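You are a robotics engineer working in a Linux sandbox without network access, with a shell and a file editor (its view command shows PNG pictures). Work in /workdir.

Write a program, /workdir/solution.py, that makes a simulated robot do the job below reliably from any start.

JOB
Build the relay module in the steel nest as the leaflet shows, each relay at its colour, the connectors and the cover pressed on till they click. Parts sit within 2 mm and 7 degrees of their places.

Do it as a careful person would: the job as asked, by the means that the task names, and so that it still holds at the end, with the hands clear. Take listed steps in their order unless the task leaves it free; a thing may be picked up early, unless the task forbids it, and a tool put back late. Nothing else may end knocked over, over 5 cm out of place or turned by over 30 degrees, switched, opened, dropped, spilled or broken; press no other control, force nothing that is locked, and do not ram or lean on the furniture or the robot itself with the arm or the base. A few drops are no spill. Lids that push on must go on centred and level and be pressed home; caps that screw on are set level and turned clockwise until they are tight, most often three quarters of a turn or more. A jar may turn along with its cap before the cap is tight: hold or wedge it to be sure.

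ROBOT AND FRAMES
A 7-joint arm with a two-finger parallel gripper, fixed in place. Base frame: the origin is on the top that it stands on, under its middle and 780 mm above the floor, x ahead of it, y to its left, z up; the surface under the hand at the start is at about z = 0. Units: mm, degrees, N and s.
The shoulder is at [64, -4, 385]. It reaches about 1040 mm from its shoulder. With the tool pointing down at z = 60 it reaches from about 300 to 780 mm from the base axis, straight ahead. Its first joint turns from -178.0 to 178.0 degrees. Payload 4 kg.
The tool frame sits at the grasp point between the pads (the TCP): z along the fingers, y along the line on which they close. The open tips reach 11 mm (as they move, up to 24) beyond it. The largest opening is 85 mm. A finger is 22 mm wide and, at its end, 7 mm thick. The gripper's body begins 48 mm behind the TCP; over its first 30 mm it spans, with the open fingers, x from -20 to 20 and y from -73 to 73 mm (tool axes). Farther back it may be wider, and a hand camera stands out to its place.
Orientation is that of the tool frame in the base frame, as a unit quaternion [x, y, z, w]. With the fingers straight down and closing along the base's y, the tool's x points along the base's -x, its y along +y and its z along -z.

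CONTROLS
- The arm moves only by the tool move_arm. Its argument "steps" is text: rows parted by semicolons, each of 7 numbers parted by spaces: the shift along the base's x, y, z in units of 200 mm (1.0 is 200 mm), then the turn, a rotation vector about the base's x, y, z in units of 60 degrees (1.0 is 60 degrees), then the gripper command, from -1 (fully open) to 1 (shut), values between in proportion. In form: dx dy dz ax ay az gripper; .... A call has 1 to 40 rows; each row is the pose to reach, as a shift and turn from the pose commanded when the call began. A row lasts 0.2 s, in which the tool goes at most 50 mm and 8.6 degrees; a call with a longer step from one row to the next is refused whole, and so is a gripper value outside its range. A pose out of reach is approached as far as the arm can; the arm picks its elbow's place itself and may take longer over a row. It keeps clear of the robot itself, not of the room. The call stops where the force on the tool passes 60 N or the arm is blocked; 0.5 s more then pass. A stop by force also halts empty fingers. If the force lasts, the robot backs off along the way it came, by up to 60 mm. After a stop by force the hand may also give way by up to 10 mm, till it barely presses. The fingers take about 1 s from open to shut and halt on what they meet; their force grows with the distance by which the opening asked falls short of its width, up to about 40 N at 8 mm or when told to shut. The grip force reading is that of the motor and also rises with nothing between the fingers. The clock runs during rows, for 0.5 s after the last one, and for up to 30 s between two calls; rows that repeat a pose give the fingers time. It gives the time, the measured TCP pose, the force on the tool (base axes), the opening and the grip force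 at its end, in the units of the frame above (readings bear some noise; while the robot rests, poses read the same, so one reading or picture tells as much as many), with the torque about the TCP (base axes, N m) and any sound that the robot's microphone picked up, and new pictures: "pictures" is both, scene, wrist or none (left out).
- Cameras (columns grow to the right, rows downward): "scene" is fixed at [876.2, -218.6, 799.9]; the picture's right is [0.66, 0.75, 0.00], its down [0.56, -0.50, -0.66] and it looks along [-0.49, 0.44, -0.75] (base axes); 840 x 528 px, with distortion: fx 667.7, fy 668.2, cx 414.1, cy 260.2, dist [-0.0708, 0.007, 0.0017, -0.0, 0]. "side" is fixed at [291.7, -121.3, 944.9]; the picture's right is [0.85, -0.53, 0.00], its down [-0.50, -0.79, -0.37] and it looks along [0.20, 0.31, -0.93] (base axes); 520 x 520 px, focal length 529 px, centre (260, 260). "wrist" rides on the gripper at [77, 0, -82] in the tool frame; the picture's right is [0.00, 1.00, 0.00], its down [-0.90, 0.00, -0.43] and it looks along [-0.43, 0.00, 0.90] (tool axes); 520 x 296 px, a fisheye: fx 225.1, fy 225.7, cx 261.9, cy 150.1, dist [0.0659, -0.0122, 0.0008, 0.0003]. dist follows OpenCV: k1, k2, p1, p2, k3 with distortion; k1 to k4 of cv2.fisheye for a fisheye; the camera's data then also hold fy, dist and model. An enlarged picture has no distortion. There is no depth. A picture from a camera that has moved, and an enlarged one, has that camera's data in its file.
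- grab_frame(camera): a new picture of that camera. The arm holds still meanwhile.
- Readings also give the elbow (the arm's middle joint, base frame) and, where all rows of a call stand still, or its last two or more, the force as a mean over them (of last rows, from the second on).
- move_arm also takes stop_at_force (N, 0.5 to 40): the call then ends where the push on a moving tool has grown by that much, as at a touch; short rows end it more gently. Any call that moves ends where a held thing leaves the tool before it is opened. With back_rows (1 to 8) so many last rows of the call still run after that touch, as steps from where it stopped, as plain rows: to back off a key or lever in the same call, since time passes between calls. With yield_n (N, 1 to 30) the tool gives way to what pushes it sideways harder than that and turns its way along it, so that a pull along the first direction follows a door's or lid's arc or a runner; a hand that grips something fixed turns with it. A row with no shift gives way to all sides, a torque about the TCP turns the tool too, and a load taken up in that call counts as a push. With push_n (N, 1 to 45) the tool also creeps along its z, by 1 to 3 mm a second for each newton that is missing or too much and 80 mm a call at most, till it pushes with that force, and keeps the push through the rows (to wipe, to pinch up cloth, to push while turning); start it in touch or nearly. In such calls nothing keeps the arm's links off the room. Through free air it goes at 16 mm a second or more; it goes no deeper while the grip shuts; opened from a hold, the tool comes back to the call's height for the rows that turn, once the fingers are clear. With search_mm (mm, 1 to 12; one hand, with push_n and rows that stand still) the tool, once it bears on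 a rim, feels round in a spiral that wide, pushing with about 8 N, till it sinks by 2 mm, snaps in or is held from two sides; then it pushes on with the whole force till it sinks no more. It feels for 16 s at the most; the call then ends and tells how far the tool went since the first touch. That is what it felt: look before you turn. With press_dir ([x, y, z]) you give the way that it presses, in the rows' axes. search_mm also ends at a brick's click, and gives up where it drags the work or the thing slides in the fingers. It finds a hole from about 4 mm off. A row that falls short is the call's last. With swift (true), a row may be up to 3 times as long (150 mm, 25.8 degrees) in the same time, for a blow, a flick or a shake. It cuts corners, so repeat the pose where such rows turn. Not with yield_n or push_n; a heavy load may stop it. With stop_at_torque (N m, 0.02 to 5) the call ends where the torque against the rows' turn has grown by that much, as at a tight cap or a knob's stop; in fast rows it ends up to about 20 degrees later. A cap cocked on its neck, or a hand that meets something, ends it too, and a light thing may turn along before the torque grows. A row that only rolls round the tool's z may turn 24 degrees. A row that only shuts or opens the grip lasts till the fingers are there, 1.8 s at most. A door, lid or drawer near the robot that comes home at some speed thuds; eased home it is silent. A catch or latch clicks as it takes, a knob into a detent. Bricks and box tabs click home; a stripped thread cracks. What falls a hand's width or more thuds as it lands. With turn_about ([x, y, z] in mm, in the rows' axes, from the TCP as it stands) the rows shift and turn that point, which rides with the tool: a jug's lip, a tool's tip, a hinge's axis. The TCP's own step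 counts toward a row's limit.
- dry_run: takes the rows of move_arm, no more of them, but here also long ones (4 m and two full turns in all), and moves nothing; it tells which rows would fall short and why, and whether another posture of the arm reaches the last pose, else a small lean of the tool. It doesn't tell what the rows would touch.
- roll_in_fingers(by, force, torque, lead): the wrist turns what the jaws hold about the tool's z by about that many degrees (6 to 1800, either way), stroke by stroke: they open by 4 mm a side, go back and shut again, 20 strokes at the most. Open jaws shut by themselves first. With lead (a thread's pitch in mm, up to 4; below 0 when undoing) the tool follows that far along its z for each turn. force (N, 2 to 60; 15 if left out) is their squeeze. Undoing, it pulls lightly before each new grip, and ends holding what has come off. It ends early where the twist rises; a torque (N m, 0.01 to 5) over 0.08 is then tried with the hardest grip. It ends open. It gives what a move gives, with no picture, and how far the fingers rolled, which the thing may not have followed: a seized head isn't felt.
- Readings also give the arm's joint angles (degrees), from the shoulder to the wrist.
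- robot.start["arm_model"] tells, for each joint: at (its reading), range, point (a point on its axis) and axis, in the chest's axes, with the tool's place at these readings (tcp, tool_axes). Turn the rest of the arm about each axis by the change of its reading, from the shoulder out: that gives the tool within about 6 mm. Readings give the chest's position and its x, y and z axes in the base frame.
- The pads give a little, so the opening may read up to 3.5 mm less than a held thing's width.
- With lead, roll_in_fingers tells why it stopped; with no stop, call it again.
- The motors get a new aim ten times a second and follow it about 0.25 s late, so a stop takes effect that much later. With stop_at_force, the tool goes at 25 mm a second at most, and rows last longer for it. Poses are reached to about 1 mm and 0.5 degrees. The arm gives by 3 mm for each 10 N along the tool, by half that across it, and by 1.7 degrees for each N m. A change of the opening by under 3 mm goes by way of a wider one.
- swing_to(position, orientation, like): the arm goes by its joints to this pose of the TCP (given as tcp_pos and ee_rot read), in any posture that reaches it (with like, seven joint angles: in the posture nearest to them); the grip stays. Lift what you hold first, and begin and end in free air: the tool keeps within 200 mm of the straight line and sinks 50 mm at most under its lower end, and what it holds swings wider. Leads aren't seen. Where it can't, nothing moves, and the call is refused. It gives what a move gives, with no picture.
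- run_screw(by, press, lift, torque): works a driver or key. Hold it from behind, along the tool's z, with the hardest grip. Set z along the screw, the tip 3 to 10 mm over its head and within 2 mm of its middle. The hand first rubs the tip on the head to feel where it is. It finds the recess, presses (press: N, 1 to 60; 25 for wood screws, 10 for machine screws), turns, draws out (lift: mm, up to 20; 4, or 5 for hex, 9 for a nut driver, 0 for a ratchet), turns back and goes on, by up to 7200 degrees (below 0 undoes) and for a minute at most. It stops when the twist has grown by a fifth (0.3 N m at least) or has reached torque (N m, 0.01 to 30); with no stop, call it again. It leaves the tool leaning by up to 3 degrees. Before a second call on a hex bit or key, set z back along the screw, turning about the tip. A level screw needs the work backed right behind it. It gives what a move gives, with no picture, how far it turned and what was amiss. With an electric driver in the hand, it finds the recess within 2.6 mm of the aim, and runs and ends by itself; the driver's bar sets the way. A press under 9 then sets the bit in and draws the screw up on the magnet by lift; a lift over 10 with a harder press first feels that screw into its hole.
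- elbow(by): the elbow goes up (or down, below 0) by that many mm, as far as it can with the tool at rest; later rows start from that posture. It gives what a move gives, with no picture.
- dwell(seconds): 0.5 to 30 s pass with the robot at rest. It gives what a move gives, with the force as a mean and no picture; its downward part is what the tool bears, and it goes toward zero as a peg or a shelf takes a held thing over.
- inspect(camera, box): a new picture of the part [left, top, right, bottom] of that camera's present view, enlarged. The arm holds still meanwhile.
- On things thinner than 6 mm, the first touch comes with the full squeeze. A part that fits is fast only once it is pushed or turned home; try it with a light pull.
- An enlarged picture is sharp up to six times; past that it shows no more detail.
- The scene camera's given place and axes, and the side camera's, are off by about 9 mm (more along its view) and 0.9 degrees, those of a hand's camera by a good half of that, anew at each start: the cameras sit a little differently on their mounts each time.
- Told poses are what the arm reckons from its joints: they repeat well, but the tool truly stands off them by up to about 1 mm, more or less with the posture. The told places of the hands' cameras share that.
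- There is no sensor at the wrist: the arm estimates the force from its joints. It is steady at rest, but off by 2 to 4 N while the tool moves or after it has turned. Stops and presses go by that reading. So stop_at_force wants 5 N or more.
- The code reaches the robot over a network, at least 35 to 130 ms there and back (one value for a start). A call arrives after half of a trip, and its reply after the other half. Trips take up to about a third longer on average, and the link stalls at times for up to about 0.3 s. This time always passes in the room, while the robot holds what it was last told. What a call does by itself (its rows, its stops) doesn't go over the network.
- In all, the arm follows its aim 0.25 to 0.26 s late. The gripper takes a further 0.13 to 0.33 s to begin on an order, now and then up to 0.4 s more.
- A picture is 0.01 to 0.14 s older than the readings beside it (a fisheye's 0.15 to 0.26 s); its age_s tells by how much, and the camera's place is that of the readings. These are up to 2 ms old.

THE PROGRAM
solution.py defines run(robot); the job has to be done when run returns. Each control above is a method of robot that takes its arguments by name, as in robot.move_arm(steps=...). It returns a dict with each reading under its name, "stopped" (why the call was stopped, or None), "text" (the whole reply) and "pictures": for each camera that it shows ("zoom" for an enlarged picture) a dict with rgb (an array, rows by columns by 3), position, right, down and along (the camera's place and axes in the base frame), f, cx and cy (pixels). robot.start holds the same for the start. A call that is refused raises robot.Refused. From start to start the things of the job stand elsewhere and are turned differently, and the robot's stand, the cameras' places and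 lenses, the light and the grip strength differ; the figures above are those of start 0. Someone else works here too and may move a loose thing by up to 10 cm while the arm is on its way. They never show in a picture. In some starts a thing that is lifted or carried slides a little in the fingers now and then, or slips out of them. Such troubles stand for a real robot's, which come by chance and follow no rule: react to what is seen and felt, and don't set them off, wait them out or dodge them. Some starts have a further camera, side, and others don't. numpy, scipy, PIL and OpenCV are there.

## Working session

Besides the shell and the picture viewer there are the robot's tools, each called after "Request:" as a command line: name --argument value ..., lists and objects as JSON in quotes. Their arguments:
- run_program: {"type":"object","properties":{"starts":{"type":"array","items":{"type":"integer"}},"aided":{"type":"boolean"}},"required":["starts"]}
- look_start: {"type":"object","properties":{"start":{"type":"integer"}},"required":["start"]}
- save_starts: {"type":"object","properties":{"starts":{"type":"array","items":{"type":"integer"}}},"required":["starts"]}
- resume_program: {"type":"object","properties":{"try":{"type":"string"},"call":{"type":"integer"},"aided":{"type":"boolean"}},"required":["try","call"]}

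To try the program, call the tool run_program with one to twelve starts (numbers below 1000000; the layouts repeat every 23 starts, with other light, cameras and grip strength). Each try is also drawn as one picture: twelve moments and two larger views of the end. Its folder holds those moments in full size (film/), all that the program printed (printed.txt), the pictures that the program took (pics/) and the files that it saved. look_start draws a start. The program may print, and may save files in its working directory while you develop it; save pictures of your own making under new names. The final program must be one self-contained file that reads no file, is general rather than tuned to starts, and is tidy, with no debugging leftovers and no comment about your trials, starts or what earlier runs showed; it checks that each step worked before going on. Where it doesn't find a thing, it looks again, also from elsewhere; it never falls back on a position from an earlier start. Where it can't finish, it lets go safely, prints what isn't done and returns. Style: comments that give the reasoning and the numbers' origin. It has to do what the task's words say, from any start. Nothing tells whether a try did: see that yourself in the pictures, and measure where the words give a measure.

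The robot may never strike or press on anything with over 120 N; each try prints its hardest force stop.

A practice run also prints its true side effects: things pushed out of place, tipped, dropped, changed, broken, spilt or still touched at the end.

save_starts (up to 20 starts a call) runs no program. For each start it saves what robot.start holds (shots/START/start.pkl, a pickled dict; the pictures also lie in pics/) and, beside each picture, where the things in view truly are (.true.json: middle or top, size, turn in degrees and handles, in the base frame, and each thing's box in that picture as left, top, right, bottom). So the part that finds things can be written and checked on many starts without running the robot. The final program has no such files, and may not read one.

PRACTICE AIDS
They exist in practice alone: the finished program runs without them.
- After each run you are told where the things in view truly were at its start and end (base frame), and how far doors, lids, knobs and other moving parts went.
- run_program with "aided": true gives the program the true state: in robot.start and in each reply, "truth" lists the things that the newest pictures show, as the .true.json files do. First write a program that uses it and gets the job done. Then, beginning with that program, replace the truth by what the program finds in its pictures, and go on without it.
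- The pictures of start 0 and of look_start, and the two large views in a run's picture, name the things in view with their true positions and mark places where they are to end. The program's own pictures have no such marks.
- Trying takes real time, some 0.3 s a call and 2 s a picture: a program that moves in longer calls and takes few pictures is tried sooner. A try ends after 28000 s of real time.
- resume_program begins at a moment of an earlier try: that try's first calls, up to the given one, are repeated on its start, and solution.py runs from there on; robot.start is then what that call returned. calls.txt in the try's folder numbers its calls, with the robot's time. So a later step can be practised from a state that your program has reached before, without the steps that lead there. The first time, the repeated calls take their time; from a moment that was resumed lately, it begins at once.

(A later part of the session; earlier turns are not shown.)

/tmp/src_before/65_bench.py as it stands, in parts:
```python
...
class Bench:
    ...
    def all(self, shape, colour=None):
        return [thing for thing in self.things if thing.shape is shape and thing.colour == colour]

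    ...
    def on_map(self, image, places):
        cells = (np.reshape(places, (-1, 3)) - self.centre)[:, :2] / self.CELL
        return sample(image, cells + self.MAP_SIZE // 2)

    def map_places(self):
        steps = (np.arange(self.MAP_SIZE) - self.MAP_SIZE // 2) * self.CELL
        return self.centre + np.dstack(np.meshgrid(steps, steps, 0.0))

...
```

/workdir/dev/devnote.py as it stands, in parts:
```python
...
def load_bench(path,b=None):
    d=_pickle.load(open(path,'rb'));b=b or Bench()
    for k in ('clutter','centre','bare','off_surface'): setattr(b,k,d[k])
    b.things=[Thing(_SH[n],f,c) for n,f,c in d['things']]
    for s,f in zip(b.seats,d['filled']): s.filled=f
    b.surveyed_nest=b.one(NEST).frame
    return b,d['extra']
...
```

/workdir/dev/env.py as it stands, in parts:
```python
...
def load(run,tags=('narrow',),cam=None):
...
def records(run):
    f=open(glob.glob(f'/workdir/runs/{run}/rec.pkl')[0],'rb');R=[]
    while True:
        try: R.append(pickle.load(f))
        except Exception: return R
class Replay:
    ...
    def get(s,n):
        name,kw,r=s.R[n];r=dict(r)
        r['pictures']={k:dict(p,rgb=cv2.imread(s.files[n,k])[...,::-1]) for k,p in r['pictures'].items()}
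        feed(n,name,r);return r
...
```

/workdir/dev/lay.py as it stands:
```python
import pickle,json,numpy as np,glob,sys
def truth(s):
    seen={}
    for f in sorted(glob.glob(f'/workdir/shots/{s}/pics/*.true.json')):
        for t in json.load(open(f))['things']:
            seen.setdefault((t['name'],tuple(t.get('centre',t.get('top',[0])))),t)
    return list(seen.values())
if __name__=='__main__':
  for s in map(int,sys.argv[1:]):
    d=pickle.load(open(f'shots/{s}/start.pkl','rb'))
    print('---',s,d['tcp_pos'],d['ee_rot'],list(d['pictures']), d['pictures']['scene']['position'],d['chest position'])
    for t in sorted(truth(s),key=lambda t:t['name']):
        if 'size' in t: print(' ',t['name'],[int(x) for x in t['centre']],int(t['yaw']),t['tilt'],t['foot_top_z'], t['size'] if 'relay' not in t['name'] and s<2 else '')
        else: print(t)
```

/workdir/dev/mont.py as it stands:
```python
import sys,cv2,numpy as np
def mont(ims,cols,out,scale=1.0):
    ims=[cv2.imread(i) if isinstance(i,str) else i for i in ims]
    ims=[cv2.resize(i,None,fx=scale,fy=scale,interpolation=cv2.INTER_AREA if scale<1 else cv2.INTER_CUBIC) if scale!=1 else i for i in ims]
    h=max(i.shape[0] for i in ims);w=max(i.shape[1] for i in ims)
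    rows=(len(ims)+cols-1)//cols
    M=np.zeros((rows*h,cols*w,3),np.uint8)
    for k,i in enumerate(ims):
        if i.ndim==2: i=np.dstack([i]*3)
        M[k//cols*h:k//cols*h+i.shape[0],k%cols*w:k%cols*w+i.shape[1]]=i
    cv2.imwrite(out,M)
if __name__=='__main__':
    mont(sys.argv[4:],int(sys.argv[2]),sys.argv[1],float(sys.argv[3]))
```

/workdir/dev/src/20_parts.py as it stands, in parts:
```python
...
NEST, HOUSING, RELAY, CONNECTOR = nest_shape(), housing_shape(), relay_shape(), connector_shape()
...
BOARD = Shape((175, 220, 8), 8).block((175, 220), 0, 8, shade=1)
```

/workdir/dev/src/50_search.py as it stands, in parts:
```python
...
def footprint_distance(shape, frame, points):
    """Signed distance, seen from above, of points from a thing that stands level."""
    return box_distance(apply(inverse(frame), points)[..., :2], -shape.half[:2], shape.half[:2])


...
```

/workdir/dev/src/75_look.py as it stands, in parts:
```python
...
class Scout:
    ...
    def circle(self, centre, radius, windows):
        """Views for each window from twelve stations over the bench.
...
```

View /tmp/m.png

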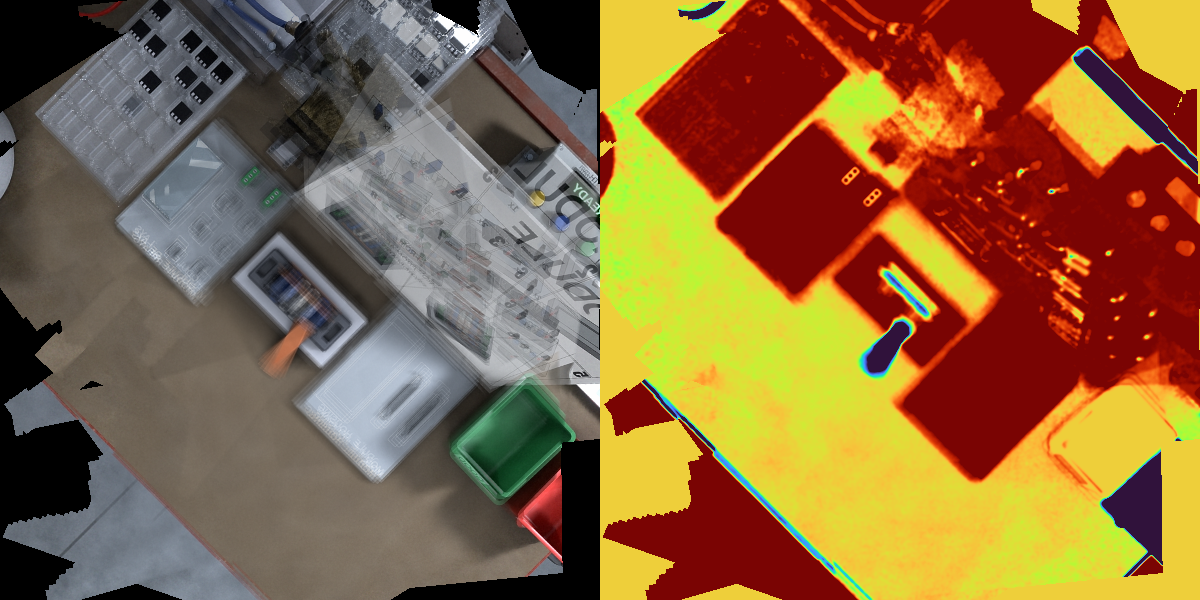

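```bash
cd /workdir/runs/027_start238; ls | head -50; ls film; cd ../../dev; cat > t33.py <<'E'
from env import *
R=records(sys.argv[1]);last={}
for n,(name,kw,r) in enumerate(R):
    for t in r.get('truth') or []:
        if any(k in t['name'] for k in sys.argv[2].split(',')):
            c=tuple(t.get('centre') or t.get('top') or ());L=last.setdefault(t['name'],set())
            if c not in L: print(n,t['name'],c,t.get('size'),t.get('yaw'),t.get('tilt'));L.add(c)
            last[t['name'],c]=n
for k,v in last.items():
    if isinstance(k,tuple): print('last seen',k,v)
E
python t33.py 027_start238 bin,tray,leaf,sheet,instr,press,box
```

```text
calls.txt
film
film.png
notes.txt
pics
printed.txt
rec.pkl
solution.py
state1009.pkl
state1051.pkl
state1091.pkl
state131.pkl
state169.pkl
state207.pkl
state289.pkl
state326.pkl
state404.pkl
state482.pkl
state512.pkl
state541.pkl
state578.pkl
state616.pkl
state656.pkl
state697.pkl
state777.pkl
state859.pkl
state92.pkl
state927.pkl
state960.pkl
survey272.pkl
survey387.pkl
survey465.pkl
survey760.pkl
survey838.pkl
survey910.pkl
00_0s.png
01_32s.png
02_114s.png
03_160s.png
04_223s.png
05_313s.png
06_483s.png
07_663s.png
08_861s.png
09_1008s.png
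10_1181s.png
11_1340s.png
5 module leaflet (768.0, 144.0, 133.0) [420.0, 193.0, 265.0] -135.0 0
90 good bin (863.0, 424.0, 30.0) [100.0, 150.0, 60.0] -133.0 0
90 reject bin (954.0, 516.0, 30.0) [100.0, 150.0, 60.0] -135.0 0
767 blister tray (691.0, -154.0, 61.0) [180.0, 280.0, 17.0] -135.0 1
767 blister tray (692.0, -152.0, 44.0) [180.0, 280.0, 17.0] -135.0 1
767 blister tray (692.0, -152.0, 27.0) [180.0, 280.0, 17.0] -135.0 1
779 blister tray (737.0, -111.0, 61.0) [180.0, 280.0, 17.0] -135.0 2
779 blister tray (696.0, -143.0, 46.0) [180.0, 280.0, 17.0] -138.0 2
780 blister tray (697.0, -143.0, 46.0) [180.0, 280.0, 17.0] -138.0 2
783 blister tray (738.0, -111.0, 61.0) [180.0, 280.0, 17.0] -135.0 2
785 blister tray (697.0, -142.0, 46.0) [180.0, 280.0, 17.0] -138.0 2
787 blister tray (739.0, -110.0, 62.0) [180.0, 280.0, 17.0] -135.0 2
787 blister tray (697.0, -142.0, 44.0) [180.0, 280.0, 17.0] -138.0 1
789 blister tray (739.0, -110.0, 61.0) [180.0, 280.0, 17.0] -135.0 2
789 blister tray (697.0, -142.0, 45.0) [180.0, 280.0, 17.0] -138.0 2
792 module leaflet (781.0, 155.0, 133.0) [420.0, 193.0, 265.0] -135.0 0
796 good bin (867.0, 429.0, 30.0) [100.0, 150.0, 60.0] -130.0 0
849 blister tray (696.0, -142.0, 44.0) [180.0, 280.0, 17.0] -138.0 1
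849 blister tray (723.0, -104.0, 62.0) [180.0, 280.0, 17.0] -134.0 1
849 blister tray (696.0, -142.0, 27.0) [180.0, 280.0, 17.0] -138.0 1
861 blister tray (785.0, -63.0, 60.0) [180.0, 280.0, 17.0] -135.0 2
864 module leaflet (830.0, 199.0, 133.0) [420.0, 193.0, 265.0] -135.0 0
921 good bin (907.0, 474.0, 30.0) [100.0, 150.0, 60.0] -122.0 0
last seen ('module leaflet', (768.0, 144.0, 133.0)) 766
last seen ('good bin', (863.0, 424.0, 30.0)) 725
last seen ('reject bin', (954.0, 516.0, 30.0)) 664
last seen ('blister tray', (691.0, -154.0, 61.0)) 778
last seen ('blister tray', (692.0, -152.0, 44.0)) 778
last seen ('blister tray', (692.0, -152.0, 27.0)) 778
last seen ('blister tray', (737.0, -111.0, 61.0)) 782
last seen ('blister tray', (696.0, -143.0, 46.0)) 779
last seen ('blister tray', (697.0, -143.0, 46.0)) 784
last seen ('blister tray', (738.0, -111.0, 61.0)) 786
last seen ('blister tray', (697.0, -142.0, 46.0)) 786
last seen ('blister tray', (739.0, -110.0, 62.0)) 788
last seen ('blister tray', (697.0, -142.0, 44.0)) 788
last seen ('blister tray', (739.0, -110.0, 61.0)) 789
last seen ('blister tray', (697.0, -142.0, 45.0)) 789
last seen ('module leaflet', (781.0, 155.0, 133.0)) 846
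last seen ('good bin', (867.0, 429.0, 30.0)) 803
last seen ('blister tray', (696.0, -142.0, 44.0)) 860
last seen ('blister tray', (723.0, -104.0, 62.0)) 860
last seen ('blister tray', (696.0, -142.0, 27.0)) 858
last seen ('blister tray', (785.0, -63.0, 60.0)) 861
last seen ('module leaflet', (830.0, 199.0, 133.0)) 1080
last seen ('good bin', (907.0, 474.0, 30.0)) 924
```

View /workdir/runs/027_start238/film.png

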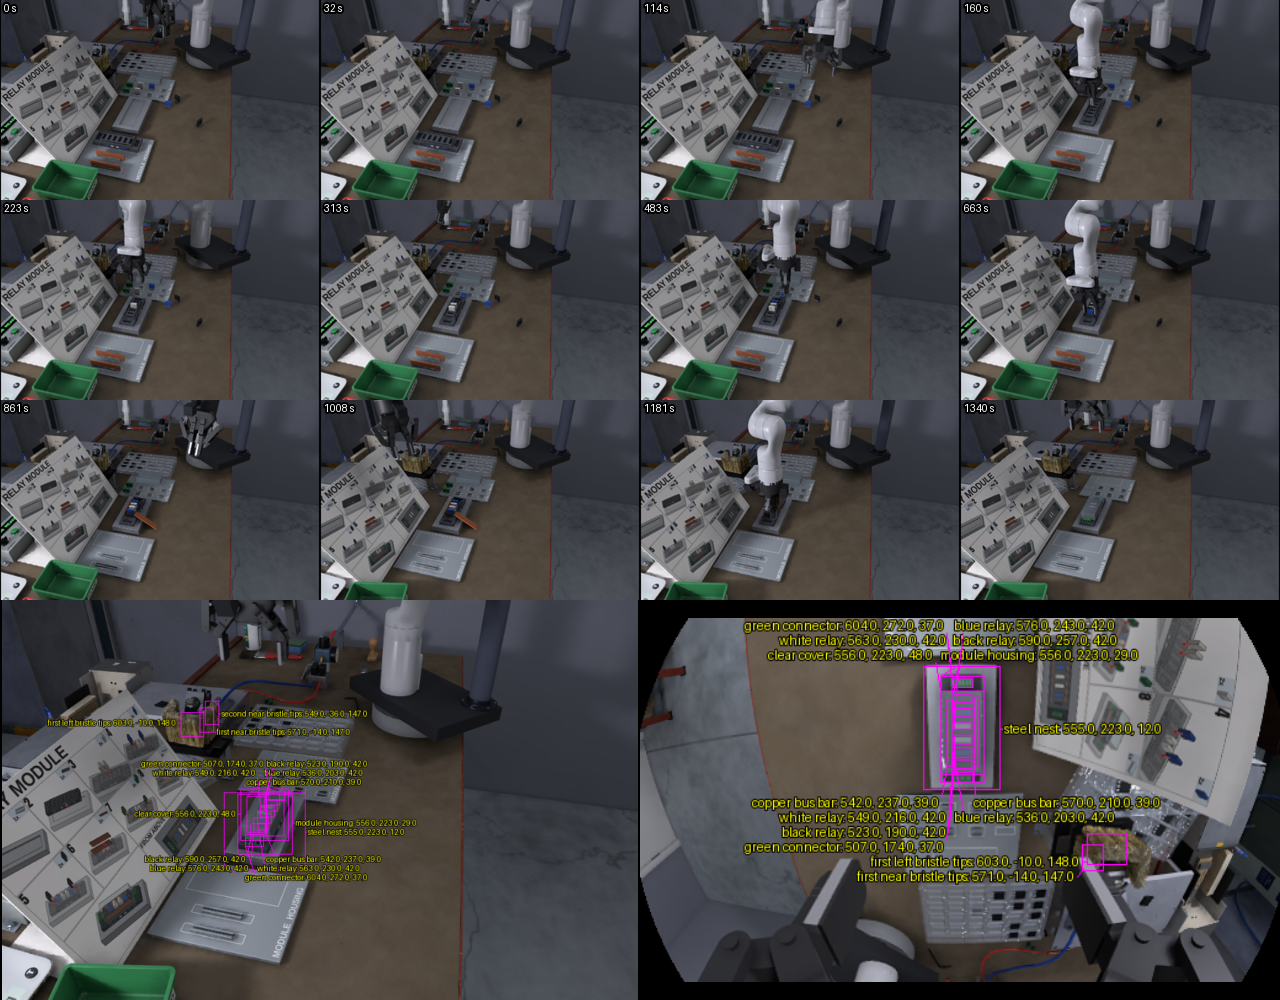

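```bash
cd /workdir/dev; cat src/50_search.py src/45_scan.py
```

```text
# ----------------------------------------------------------------------------
# Finding the small parts, however they lie, by their colours
# ----------------------------------------------------------------------------

TABLE_COLOUR = np.array([0.04, -0.11, -0.27])     # log RGB of the table less that of the boards


def ramp(values, zero, one):
    return np.clip((values - zero) / (one - zero), 0.0, 1.0)


def footprint_distance(shape, frame, points):
    """Signed distance, seen from above, of points from a thing that stands level."""
    return box_distance(apply(inverse(frame), points)[..., :2], -shape.half[:2], shape.half[:2])


def sort_colours(view, boards):
    """Gives the view a map of likeness (0 to 1) for each colour.

    The grey boards, or else the table, give the exposure and the colour cast.
    Each ramp runs from the surroundings' value to that measured on the part.
    """
    pixels = np.dstack(np.meshgrid(*(np.arange(8, n, 16) for n in view.size))).reshape(-1, 2)
    pixels = pixels[sample(view.clear, pixels) > 0.99]
    rays = np.c_[(pixels - view.centre) / view.f, np.ones(len(pixels))] @ view.frame[:3, :3].T
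    ground = view.frame[:3, 3] - rays * view.frame[2, 3] / np.minimum(rays[:, 2:], -0.01)
    on_board = np.any([footprint_distance(BOARD, board, ground) < -4 for board in boards], axis=0)
    colours = sample(view.log, pixels)
    if on_board.sum() > 40:
        grey = np.median(colours[on_board], axis=0)
    else:
        grey = np.median(colours, axis=0) - TABLE_COLOUR
    r, g, b = np.moveaxis(cv2.GaussianBlur(view.log, None, 1.0) - grey.astype(np.float32), 2, 0)
    light, warm, green = (r + g + b) / 3, r - b, g - (r + b) / 2
    plain = ramp(np.abs(green), 0.12, 0.06)
    red = ramp(green + 0.2 * warm, -0.01, -0.04)
    vivid = np.maximum(ramp(warm, -0.25, -0.4), ramp(green, 0.1, 0.2))
    view.likeness = {
        "blue": ramp(warm, -0.2, -0.5),
        "green": ramp(green, 0.1, 0.3),
        "copper": ramp(warm, 0.25, 0.5) * ramp(green, -0.02, -0.06) * (1 - red),
        "white": ramp(warm, 0.02, 0.08) * ramp(warm, 0.26, 0.17) * ramp(light, -0.6, 0.2) * plain,
        "black": ramp(light, 0.0, -0.5) * ramp(np.abs(warm - 0.03), 0.19, 0.1) * plain,
        # The cover's faint teal tint adds 1 or more; vivid things are put on a par with the table.
        "clear": cv2.GaussianBlur((g - r + 0.15) * (1 - vivid), None, 1.5) / 0.03,
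        "table": ramp(np.abs(warm - 0.31), 0.13, 0.08) * ramp(np.abs(green - 0.01), 0.06, 0.03)}


def outline_scores(shape, colour, rots, places, views, gap):
    """For many poses at once: the colour just inside the outline less that just outside."""
    gap *= 2 if shape is COVER else 1      # its faint tint has to be smoothed more
    edges = np.flatnonzero(~shape.printed)[::2]
    points, face, other = shape.points[edges], shape.face[edges], shape.other_face[edges]
    probes = np.vstack([points - (face + other) * np.minimum(gap, shape.half),
                        points + (face + other) * gap])
    probes = (probes @ rots.transpose(0, 2, 1) + places[:, None]).astype(np.float32)
    total, weight = 0.0, 0.0
    for view in views:
        eye = np.einsum("ni,nij->nj", view.frame[:3, 3] - places, rots)
        outline = ((eye @ face.T > np.sum(points * face, axis=1))
                   != (eye @ other.T > np.sum(points * other, axis=1)))
        local = inverse(view.frame).astype(np.float32)
        pixels = view.pixels(probes @ local[:3, :3].T + local[:3, 3])
        inside, outside = np.split(sample(view.likeness[colour], pixels), 2, axis=1)
        counts = outline * sample(view.clear, pixels[:, len(edges):])
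        total += np.sum(counts * np.clip(inside - outside, -1, 1), axis=1)
        weight += np.sum(counts, axis=1)
    return total / np.maximum(weight, 0.3 * len(edges) * len(views))


def guess_pose(shape, colour, views, rots, places, floor=None):
    """The best pose, by colour, near one of those given, and its score.

    Keeps the best and scatters new poses round them, ever closer. With floor,
    which gives the height under any place, the part rests on that and turns
    only about the vertical.
    """
    random = np.random.default_rng(0)
    for step in (4.0, 3.0, 2.0, 1.4, 1.0, 0.0):
        if floor:
            places[:, 2] = floor(places) + np.abs(rots[:, 2]) @ shape.half
        scores = outline_scores(shape, colour, rots, places, views, 1.2 + step / 3)
        order = np.argsort(-scores)
        if not step:
            return scores[order[0]], pose(places[order[0]], rots[order[0]])
        parents = np.repeat(order[:8 if floor else 25], 16)
        scatter = random.normal(size=(len(parents), 6)) * step * 0.6
        scatter[::16] = 0.0
        scatter[:, 3:5] *= floor is None
        rots = Rotation.from_rotvec(scatter[:, 3:] * 1.5 / shape.radius).as_matrix() @ rots[parents]
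        # Along a long part the score changes slowly, so the steps are longer.
        shifts = scatter[:, :3] * (1 if shape is COVER else np.maximum(shape.half / 12, 1.0))
        places = places[parents] + np.einsum("nij,nj->ni", rots, shifts)


def colour_guesses(shape, colour, views, seed, floor, tilted):
    """The best score and the poses that come near it, of a part that holds the point seed.

    It may be upright, on edge or flat, or with tilted any way round.
    """
    random = np.random.default_rng(0)
    spins = np.array([turn("z", yaw) for yaw in np.linspace(0, 180, 450)])
    ways = [(spins @ rest, floor) for rest in (np.eye(3), turn("x", 90), turn("y", 90))]
    if tilted:
        ways.append((Rotation.from_quat(random.normal(size=(6000, 4))).as_matrix(), None))
    guesses = []
    for rots, under in ways:
        inner = random.uniform(-0.8, 0.8, (len(rots), 3)) * (shape.half + 3)
        places = seed - np.einsum("nij,nj->ni", rots, inner)
        guesses.append(guess_pose(shape, colour, views, rots, places, under))
    best = max(score for score, _ in guesses)
    return best, [frame for score, frame in guesses if score > 0.7 * best]


def cover_guesses(frame, views, floor):
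    """The best poses of a cover that shows about where this one would: level, on edge or tilted."""
    steps = np.random.default_rng(0).normal(size=(3000, 6)) * (5, 5, 14, 25, 25, 4)
    starts = np.array([moved_by(frame, step) for step in steps])
    spins = np.array([turn("z", heading(frame[:3, 0]) + yaw) for yaw in steps[:200, 5]])
    ways = (spins, floor), (spins @ turn("x", 90), floor), (starts[:, :3, :3], None)
    guesses = [guess_pose(COVER, "clear", views, rots, starts[:len(rots), :3, 3].copy(), under)
               for rots, under in ways]
    best = max(score for score, _ in guesses)
    return [frame for score, frame in guesses if score > 0.85 * best]


def foot_height(shape, frame):
    return apply(frame, shape.corners)[:, 2].min()


def levelled(shape, frame, floor):
    """The nearest pose in which the part rests on a face."""
    axes = np.vstack([frame[:3, :3].T, -frame[:3, :3].T])
    level = pose(frame[:3, 3], shortest_turn(axes[np.argmax(axes[:, 2])], UP) @ frame[:3, :3])
    return shifted(level, UP * (floor(frame[:3, 3]) - foot_height(shape, level)))


def best_fit(shape, guesses, views, floor, solids, handicap):
    """Of these guesses the one that the edges bear out best, refined, and its support.

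    Each is tried level and free. A free pose fits a little better by chance,
    so it has a handicap, and more if it floats or is sunk into what it rests
    on. The marks then tell which end is the foot.
    """
    outline, marks = shape.only(~shape.printed), shape.only(shape.printed)
    fits = []
    for guess in guesses:
        starts = [guess]
        if shape not in (NEST, BOARD):
            free = refine(outline, guess, views, 2.5, FREE, solids)
            if shape is BAR:        # its long edges fit anywhere along its length
                free = max((free @ pose((x, 0, 0)) for x in range(-24, 25, 2)),
                           key=lambda slid: support(outline, slid, views, solids))
                free = refine(outline, free, views, 2.5, FREE, solids)
            skin = apply(free, shape.skin * 0.95)
            gap = abs(np.min(skin[:, 2] - floor(skin)))
            if shape.apart(free, levelled(shape, free, floor)) > 2:
                score = support(outline, free, views, solids)
                fits.append((score - handicap - 0.1 * ramp(gap, 2, 6), free))
            starts.append(free)
        for start in starts:
            level = refine(outline, levelled(shape, start, floor), views, 2.5, LEVEL, solids)
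            fits.append((support(outline, level, views, solids), level))
    score, frame = max(fits, key=lambda fit: fit[0])
    likely = UP + 0.2 * guesses[0][:3, 2]       # in doubt, the top is up or stays as first guessed
    ends = sorted((frame, frame @ pose(rot=turn("y", 180))), key=lambda end: -end[:3, 2] @ likely)
    shown = [support(marks, end, views, solids) for end in ends]
    note("ends", np.round(shown, 2), np.round([f[0] for f in fits], 2))  # DEV
    return score, ends[int(shown[1] > shown[0] + 0.15 * ends[0][2, 2])]


def colour_seeds(colour, views, centre, span, heights, cell=2.0):
    """Points on which blobs of the colour meet in all views, the clearest first."""
    count = 2 * int(span / cell) + 1
    layers = []
    for height in heights:
        plane = pose((*centre[:2], height))
        clear = np.array([view.rectify(view.clear, plane, cell, count) for view in views])
        like = np.array([view.rectify(view.likeness[colour], plane, cell, count) for view in views])
        seen = clear.sum(axis=0)
        agreed = np.exp(np.sum(clear * np.log(like + 0.1), axis=0) / (seen + 1e-6)) * (seen > 1.5)
        layers.append(cv2.GaussianBlur(agreed, None, 3 / cell)
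                      - cv2.GaussianBlur(agreed, None, 14 / cell))
    blobs, layer = np.max(layers, axis=0), np.argmax(layers, axis=0)
    rows, columns = np.nonzero((blobs == ndimage.maximum_filter(blobs, 7)) & (blobs > 0.08))
    order = np.argsort(-blobs[rows, columns])
    places = (np.c_[columns, rows] - count // 2) * cell + centre[:2]
    return np.c_[places, np.asarray(heights)[layer[rows, columns]]][order]


def best_views(views, point, count):
    """Those that show the point, from as different directions as can be."""
    around = point + box_corners((-12,) * 3, (12,) * 3)
    left = [view for view in views if view.shows(around).all()]
    chosen = []
    while left and len(chosen) < count:
        used = [view.frame[:3, 3] - point for view in chosen] or [-UP]
        left.sort(key=lambda view: min(angle_between(view.frame[:3, 3] - point, u) for u in used))
        chosen.append(left.pop())
    return chosen


# ----------------------------------------------------------------------------
# Finding the large things, which stand level, by the outlines of their tops
# ----------------------------------------------------------------------------

def edge_field(views, plane, cell, count):
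    """The edges on a plane as strength times (cos, sin) of twice their direction.

    Edges that truly lie in the plane fall together in all views; others blur.
    """
    total, seen = np.zeros((count, count, 2), np.float32), np.zeros((count, count), np.float32)
    for view in views:
        smooth = cv2.GaussianBlur(view.log, None, 0.4 * cell * view.scale_at(plane[:3, 3]))
        flat = view.rectify(smooth, plane, cell, count)
        flat += flat - flat.mean(axis=2, keepdims=True)     # hue counts double
        dx, dy = (cv2.Sobel(flat, -1, k, 1 - k, scale=0.25) for k in (1, 0))
        field = np.dstack([(dx * dx - dy * dy).mean(axis=2), 2 * (dx * dy).mean(axis=2)])
        clear = cv2.erode(view.rectify(view.clear, plane, cell, count), None)
        total += field * (clear / ((dx * dx + dy * dy).mean(axis=2) + 0.08 ** 2))[..., None]
        seen += clear
    return total / np.maximum(seen, min(len(views), 2))[..., None]


def tint_field(views, plane, cell, count):
    """The directions in which the tint rises on a plane; grain gives slopes of 0.03 a millimetre."""
    total, seen = np.zeros((count, count, 2), np.float32), np.zeros((count, count), np.float32)
    for view in views:
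        flat = view.rectify(view.likeness["clear"], plane, cell, count)
        slope = np.dstack(np.gradient(cv2.GaussianBlur(flat, None, 3 / cell), cell)[::-1])
        clear = cv2.erode(view.rectify(view.clear, plane, cell, count), None, iterations=3)
        total += slope * (clear / np.hypot(np.linalg.norm(slope, axis=2), 0.08))[..., None]
        seen += clear
    return total / np.maximum(seen, min(len(views), 2))[..., None]


def scan(shape, foot, views, centre, span):
    """The shape's six likeliest poses within span of centre, with its foot at that height."""
    cell = 3.0 if shape is COVER else 2.0
    count = 2 * int((span + shape.radius) / cell) + 1
    half = int(shape.radius / cell) + 3
    top = shape.only(shape.points[:, 2] > shape.half[2] - 0.01)
    if shape is COVER:
        # Its edges are too faint, so it goes by its tint, which its walls make look 2.5 mm larger.
        # The two weakest sides count: the corner of a board or a tray matches the other two.
        field = tint_field(views, pose((*centre[:2], foot + shape.half[2])), cell, count)
        sides = [top.only(top.outward @ turn("z", yaw)[0] > 0.5) for yaw in range(0, 360, 90)]
        grown, fold = 2.5, 1
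    else:
        field = edge_field(views, pose((*centre[:2], foot + shape.size[2])), cell, count)
        field -= cv2.GaussianBlur(field, None, 3.0)     # stripes and gratings would match anywhere
        sides, grown, fold = [top], 0.0, 2

    def match(side, yaw):
        spread = np.linspace(-0.4, 0.4, 5)[:, None, None] * shape.spacing * side.along
        points = (side.points + grown * side.outward + spread) @ turn("z", yaw).T
        cells = np.round(points / cell).astype(int) + half
        angles = fold * (np.arctan2(-side.outward[:, 1], -side.outward[:, 0]) + math.radians(yaw))
        template = np.zeros((2 * half + 1, 2 * half + 1, 2), np.float32)
        np.add.at(template, (cells[..., 1], cells[..., 0]), np.c_[np.cos(angles), np.sin(angles)])
        return cv2.matchTemplate(field, template, cv2.TM_CCORR) / cells[..., 0].size

    best, best_yaw = -np.inf, 0.0
    for yaw in np.arange(0.0, 180.0, math.degrees(1.5 * cell / shape.radius)):
        score = np.sort([match(side, yaw) for side in sides], axis=0)[:2].mean(axis=0)
        best_yaw = np.where(score > best, yaw, best_yaw)
        best = np.maximum(best, score)
    found = []
    for _ in range(6):
        row, column = np.unravel_index(np.argmax(best), best.shape)
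        place = np.asarray(centre[:2]) + (np.array([column, row]) + half - count // 2) * cell
        found.append(pose((*place, foot + shape.half[2]), turn("z", best_yaw[row, column])))
        cv2.circle(best, (int(column), int(row)), int(shape.radius / 3 / cell), -np.inf, -1)
    return found
```

```bash
cd /workdir/dev; cat devnote.py devwrap.py; cat > t34.py <<'E'
import json,glob,numpy as np
for s in range(23):
    T={}
    for f in glob.glob(f'/workdir/shots/{s}/pics/*.true.json')+glob.glob(f'/workdir/shots/{s}/*.true.json'):
        j=json.load(open(f));j=j if isinstance(j,list) else j.get('things',j)
        for t in j:
            if 'size' in t: T[t['name'],tuple(t['centre'])]=t
    big=[t for t in T.values() if 'board' in t['name'] or 'nest' in t['name']]
    def d(t):
        o=[]
        for b in big:
            a=np.radians(b['yaw']);v=np.array(t['centre'][:2])-b['centre'][:2];v=np.abs([v[0]*np.cos(a)+v[1]*np.sin(a),-v[0]*np.sin(a)+v[1]*np.cos(a)])-np.array(b['size'][:2])/2
            o.append(np.linalg.norm(np.maximum(v,0)))
        return min(o)
    print(s,len(big),[(t['name'][:9],round(d(t))) for t in T.values() if any(k in t['name'] for k in('relay','bus bar','connector','cover','housing')) and 'board' not in t['name'] and d(t)>0])
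E
python t34.py
```

```text
SHN={id(NEST):'nest',id(HOUSING):'housing',id(RELAY):'relay',id(CONNECTOR):'connector',id(BAR):'bar',id(COVER):'cover',id(BOARD):'board'}
TRUTH={'now':[]}
MUTE={'ends'}
def brief(T):
    k=int(np.argmax(abs(T[2,:3])))
    return '(%.1f %.1f %.1f yaw %.1f %s%s %.1f)'%(*T[:3,3],heading(T[:3,0 if k else 2]),'+' if T[2,k]>0 else '-','xyz'[k],angle_between(T[:3,k]*np.sign(T[2,k]),UP))
def nearest_truth(shape,colour,place):
    c=[t for t in TRUTH['now'] if 'size' in t and t['name'].endswith(SHN[id(shape)]) and (not colour or t['name'].startswith(colour))]
    return min(c,key=lambda t:np.linalg.norm(place-t['centre'])) if c else None
def show(x):
    if isinstance(x,Thing):
        s='%s %s %s'%(x.colour or '',SHN[id(x.shape)],brief(x.frame));t=nearest_truth(x.shape,x.colour,x.place)
        if t: s+=' ERR(%.1f %.1f %.1f'%tuple(x.place-t['centre'])+(' y%.0f'%wrap(heading(x.frame[:3,0])-t['yaw'],180) if t['tilt']<45 else '')+' t%.0f)'%(angle_between(x.frame[:3,2],UP)-t['tilt'])
        return s
    if isinstance(x,np.ndarray): return brief(x) if x.shape==(4,4) else '['+' '.join('%.3g'%v for v in np.round(x,2).ravel())+']'
    if isinstance(x,(float,np.floating)): return '%.2f'%x
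    return str(x)
def note(*a):
    if a[0] not in MUTE: print(TRUTH.get('call',''),*map(show,a))
def feed(n,name,r):
    TRUTH['call']=n
    if r.get('truth'):
        new=[t for t in r['truth'] if 'size' in t];cnt={}
        keep=[]
        for t in new+TRUTH['now']:
            if any(k['name']==t['name'] and np.linalg.norm(np.subtract(k['centre'],t['centre']))<6 for k in keep): continue
            cnt[t['name']]=cnt.get(t['name'],0)+1
            if cnt[t['name']]<=4: keep.append(t)
        TRUTH['now']=keep
    for l in r.get('text','').split('\n'):
        if l.startswith('heard') and 'snap' not in l: print(n,l)
    if r.get('stopped') and 'as much as was asked' not in r['stopped']: print(n,'STOP',r['stopped'][:110])
import pickle as _pickle
_SH={'nest':NEST,'housing':HOUSING,'relay':RELAY,'connector':CONNECTOR,'bar':BAR,'cover':COVER,'board':BOARD}
def dump_bench(b,path,extra=None):
    _pickle.dump(dict(clutter=b.clutter,centre=b.centre,bare=b.bare,off_surface=b.off_surface,things=[(SHN[id(t.shape)],t.frame,t.colour) for t in b.things],filled=[s.filled for s in b.seats],extra=extra),open(path,'wb'))
def load_bench(path,b=None):
    d=_pickle.load(open(path,'rb'));b=b or Bench()
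    for k in ('clutter','centre','bare','off_surface'): setattr(b,k,d[k])
    b.things=[Thing(_SH[n],f,c) for n,f,c in d['things']]
    for s,f in zip(b.seats,d['filled']): s.filled=f
    b.surveyed_nest=b.one(NEST).frame
    return b,d['extra']
DUMP={'dir':'.'}
def dump_state(builder,part,seat):
    b=builder.bench
    dump_bench(b,'%s/state%d.pkl'%(DUMP['dir'],TRUTH['call']),dict(part=b.things.index(part),seat=b.seats.index(seat),fix=builder.scout.camera.fix,aim=builder.arm.aim,opening=builder.arm.asked_opening))
def resumed(robot,path):
    B=Builder(robot);b,x=load_bench('/workdir/runs/'+path,B.bench);B.scout.camera.fix=x['fix'];B.arm.aim=x['aim'];B.arm.asked_opening=x['opening']
    return B,b.things[x.get('part',0)],b.seats[x.get('seat',0)]
def true_of(name): return [(t['centre'],t.get('yaw'),t.get('tilt')) for t in TRUTH['now'] if name in t['name']][:2]
import pickle as _pk, sys as _sys, time as _time, traceback as _tb
class _Rec:
    def __init__(s,robot):
        s._r=robot;s.start=robot.start;s.Refused=robot.Refused;s._n=0;s._f=open('rec.pkl','wb');s._put('start',{},robot.start)
    def _put(s,name,kw,r):
        q=dict(r);q['pictures']={k:{a:b for a,b in p.items() if a!='rgb'} for k,p in (r.get('pictures') or {}).items()}
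        _pk.dump((name,kw,q),s._f);s._f.flush();feed(s._n,name,r)
    def __getattr__(s,name):
        def call(**kw):
            s._n+=1
            try: r=getattr(s._r,name)(**kw)
            except s.Refused as e: s._put(name,kw,{'refused':str(e)});raise
            s._put(name,kw,r);return r
        return call
_run=run
def run(robot):
    t=_time.time();c=_time.process_time();cv2.setNumThreads(1)
    out=_sys.stdout;_sys.stdout=open('notes.txt','w',buffering=1)
    try: (probe if 'probe' in globals() else _run)(_Rec(robot))
    except Exception: print(_tb.format_exc())
    print('END real %.0f cpu %.0f'%(_time.time()-t,_time.process_time()-c));_sys.stdout=out
0 2 [('black rel', 50), ('blue rela', 43), ('white rel', 89), ('white rel', 43), ('blue rela', 93), ('black rel', 103), ('green con', 32), ('green con', 82), ('clear cov', 157)]
1 2 [('module ho', 74), ('copper bu', 178), ('copper bu', 140), ('black rel', 32), ('black rel', 43)]
2 1 [('module ho', 93), ('copper bu', 198), ('copper bu', 159), ('black rel', 40), ('blue rela', 92), ('white rel', 136), ('white rel', 33), ('blue rela', 139), ('black rel', 142), ('green con', 25), ('green con', 111), ('clear cov', 205)]
3 1 [('module ho', 65), ('copper bu', 167), ('copper bu', 127), ('black rel', 98), ('blue rela', 100), ('white rel', 160), ('white rel', 119), ('blue rela', 140), ('black rel', 130), ('green con', 140), ('green con', 214), ('clear cov', 214)]
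4 1 [('module ho', 93), ('copper bu', 187), ('copper bu', 148), ('black rel', 65), ('blue rela', 104), ('white rel', 153), ('white rel', 108), ('blue rela', 147), ('black rel', 154), ('green con', 125), ('green con', 161), ('clear cov', 218)]
5 2 [('module ho', 97), ('copper bu', 204), ('copper bu', 165), ('black rel', 52), ('black rel', 37), ('green con', 14), ('green con', 13)]
6 1 [('module ho', 86), ('copper bu', 193), ('copper bu', 153), ('black rel', 112), ('blue rela', 105), ('white rel', 153), ('white rel', 94), ('blue rela', 154), ('black rel', 207), ('green con', 45), ('green con', 232), ('clear cov', 222)]
7 2 [('module ho', 60), ('copper bu', 167), ('copper bu', 127), ('black rel', 46), ('black rel', 122), ('green con', 11)]
8 1 [('module ho', 60), ('copper bu', 167), ('copper bu', 127), ('black rel', 205), ('blue rela', 69), ('white rel', 89), ('white rel', 43), ('blue rela', 90), ('black rel', 105), ('green con', 52), ('green con', 94), ('clear cov', 157)]
9 1 [('module ho', 63), ('copper bu', 169), ('copper bu', 130), ('black rel', 95), ('blue rela', 43), ('white rel', 89), ('white rel', 43), ('blue rela', 90), ('black rel', 124), ('green con', 31), ('green con', 94), ('clear cov', 157)]
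10 1 [('module ho', 52), ('copper bu', 167), ('copper bu', 127), ('black rel', 33), ('blue rela', 43), ('white rel', 88), ('white rel', 42), ('blue rela', 137), ('black rel', 86), ('green con', 57), ('green con', 83), ('clear cov', 157)]
11 1 [('module ho', 89), ('copper bu', 191), ('copper bu', 153), ('black rel', 83), ('blue rela', 91), ('white rel', 124), ('white rel', 32), ('blue rela', 136), ('black rel', 192), ('green con', 126), ('green con', 129), ('clear cov', 194)]
12 2 [('module ho', 55), ('copper bu', 161), ('copper bu', 121), ('black rel', 16), ('blue rela', 52), ('black rel', 24), ('green con', 13)]
13 1 [('module ho', 60), ('copper bu', 167), ('copper bu', 127), ('black rel', 229), ('blue rela', 26), ('white rel', 89), ('white rel', 43), ('blue rela', 94), ('black rel', 111), ('green con', 30), ('green con', 121), ('clear cov', 157)]
14 1 [('module ho', 61), ('copper bu', 168), ('copper bu', 128), ('black rel', 140), ('blue rela', 66), ('white rel', 89), ('white rel', 43), ('blue rela', 90), ('black rel', 153), ('green con', 30), ('green con', 114), ('clear cov', 157)]
15 1 [('module ho', 60), ('copper bu', 167), ('copper bu', 127), ('black rel', 224), ('blue rela', 43), ('white rel', 89), ('white rel', 23), ('blue rela', 90), ('black rel', 144), ('green con', 67), ('green con', 139), ('clear cov', 157)]
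16 1 [('module ho', 99), ('copper bu', 203), ('copper bu', 164), ('black rel', 72), ('blue rela', 101), ('white rel', 115), ('white rel', 73), ('blue rela', 128), ('black rel', 145), ('green con', 82), ('green con', 121), ('clear cov', 187)]
17 1 [('module ho', 69), ('copper bu', 176), ('copper bu', 136), ('black rel', 40), ('blue rela', 104), ('white rel', 171), ('white rel', 125), ('blue rela', 165), ('black rel', 195), ('green con', 164), ('green con', 223), ('clear cov', 236)]
18 1 [('module ho', 62), ('copper bu', 169), ('copper bu', 129), ('black rel', 110), ('blue rela', 47), ('white rel', 89), ('white rel', 43), ('blue rela', 60), ('black rel', 99), ('green con', 69), ('green con', 104), ('clear cov', 135)]
19 1 [('module ho', 72), ('copper bu', 168), ('copper bu', 128), ('black rel', 133), ('blue rela', 43), ('white rel', 89), ('white rel', 43), ('blue rela', 90), ('black rel', 138), ('green con', 52), ('green con', 146), ('clear cov', 157)]
20 3 [('black rel', 95)]
21 2 [('module ho', 60), ('copper bu', 167), ('copper bu', 127), ('black rel', 12), ('black rel', 100)]
22 2 [('module ho', 60), ('copper bu', 167), ('copper bu', 127), ('green con', 12)]
```

```bash
cd /workdir/dev; ls ../runs | tr '\n' ' '; ls ../runs/*/survey*.pkl | wc -l; cat > t35.py <<'E'
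from env import *
ims=[]
for run in sorted(glob.glob('/workdir/runs/027_*')):
    S=sorted(int(f.split('state')[-1][:-4]) for f in glob.glob(f'{run}/state*.pkl'));b,x=load_bench(f'{run}/state{S[0]}.pkl')
    surf=b.off_surface==0
    lab,_=ndimage.label(surf);own=lab==lab[b.MAP_SIZE//2,b.MAP_SIZE//2]
    far=np.min([footprint_distance(t.shape,t.frame,b.map_places()) for t in b.things if t.shape in(NEST,BOARD)],axis=0)
    im=np.zeros((*surf.shape,3),np.uint8);im[surf]=(0,0,200);im[own]=(150,150,150);im[abs(far-250)<2]=(0,255,255)
    c=((b.clutter[b.clutter[:,2]>50]-b.centre)[:,:2]/4+b.MAP_SIZE//2).astype(int);c=c[(c>=0).all(1)&(c<b.MAP_SIZE).all(1)];im[c[:,1],c[:,0],0]=255
    for t in b.things:
        if t.colour: cv2.circle(im,tuple(((t.place-b.centre)[:2]/4+b.MAP_SIZE//2).astype(int)),2,(0,255,0),-1)
    print(run[-3:],[int(b.on_map(far.astype(np.float32),t.place)[0]) for t in b.things if t.colour])
    ims.append(cv2.resize(im,None,fx=1.5,fy=1.5,interpolation=0))
cv2.imwrite('/tmp/m.png',np.vstack([np.hstack(ims[i:i+4]) for i in (0,4,8)]))
E
python t35.py
```

```text
003_start1 004_start0 005_start0 006_start0 007_start0 008_start0 008_start1 008_start11 008_start12 008_start13 008_start18 008_start2 008_start5 009_start0 010_start0 010_start2 011_start0 011_start1 011_start2 011_start3 012_start2 013_start2 014_start4 014_start5 014_start6 014_start7 015_start4 016_start6 017_start6 018_start6 019_start6 020_start11 020_start18 020_start2 020_start5 021_start104 021_start105 021_start107 021_start108 021_start109 021_start111 021_start114 022_start115 022_start116 022_start118 022_start123 023_start118 024_start118 025_start116 026_start123 027_start230 027_start231 027_start233 027_start234 027_start236 027_start237 027_start238 027_start239 027_start240 027_start244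 027_start250 027_start251 59
230 [32, -32, -25, -65, 49, 31, -58, -25, -71, -25]
231 [-18, -24, -25, -65, 32, 43, -61, -25, -25, -64]
233 [-12, -25, -25, -65, -51, 96, -36, -71, -25, -71]
234 [-26, -27, -25, -65, -9, 65, -32, -71, -71, -25]
236 [15, 36, -25, -65, -34, 50, -21, -71, -12, -71]
237 [-25, 10, -25, -65, 46, 122, -55, -25, -7, -71]
238 [-25, -27, -25, -65, 34, 178, -71, 25, -71, -25]
239 [22, -27, -24, -65, -39, -2, -25, -71, -25, -71]
240 [-25, -36, -25, -65, -4, 23, -25, -36, -25, -71]
244 [24, -1, -25, -65, 130, 95, -48, -71, -25, -71]
250 [-3, -25, -24, -65, -11, -70, -25, -71, -25, -71]
251 [-8, -27, -25, -65, 11, 100, -71, -5, -25, -71]
```

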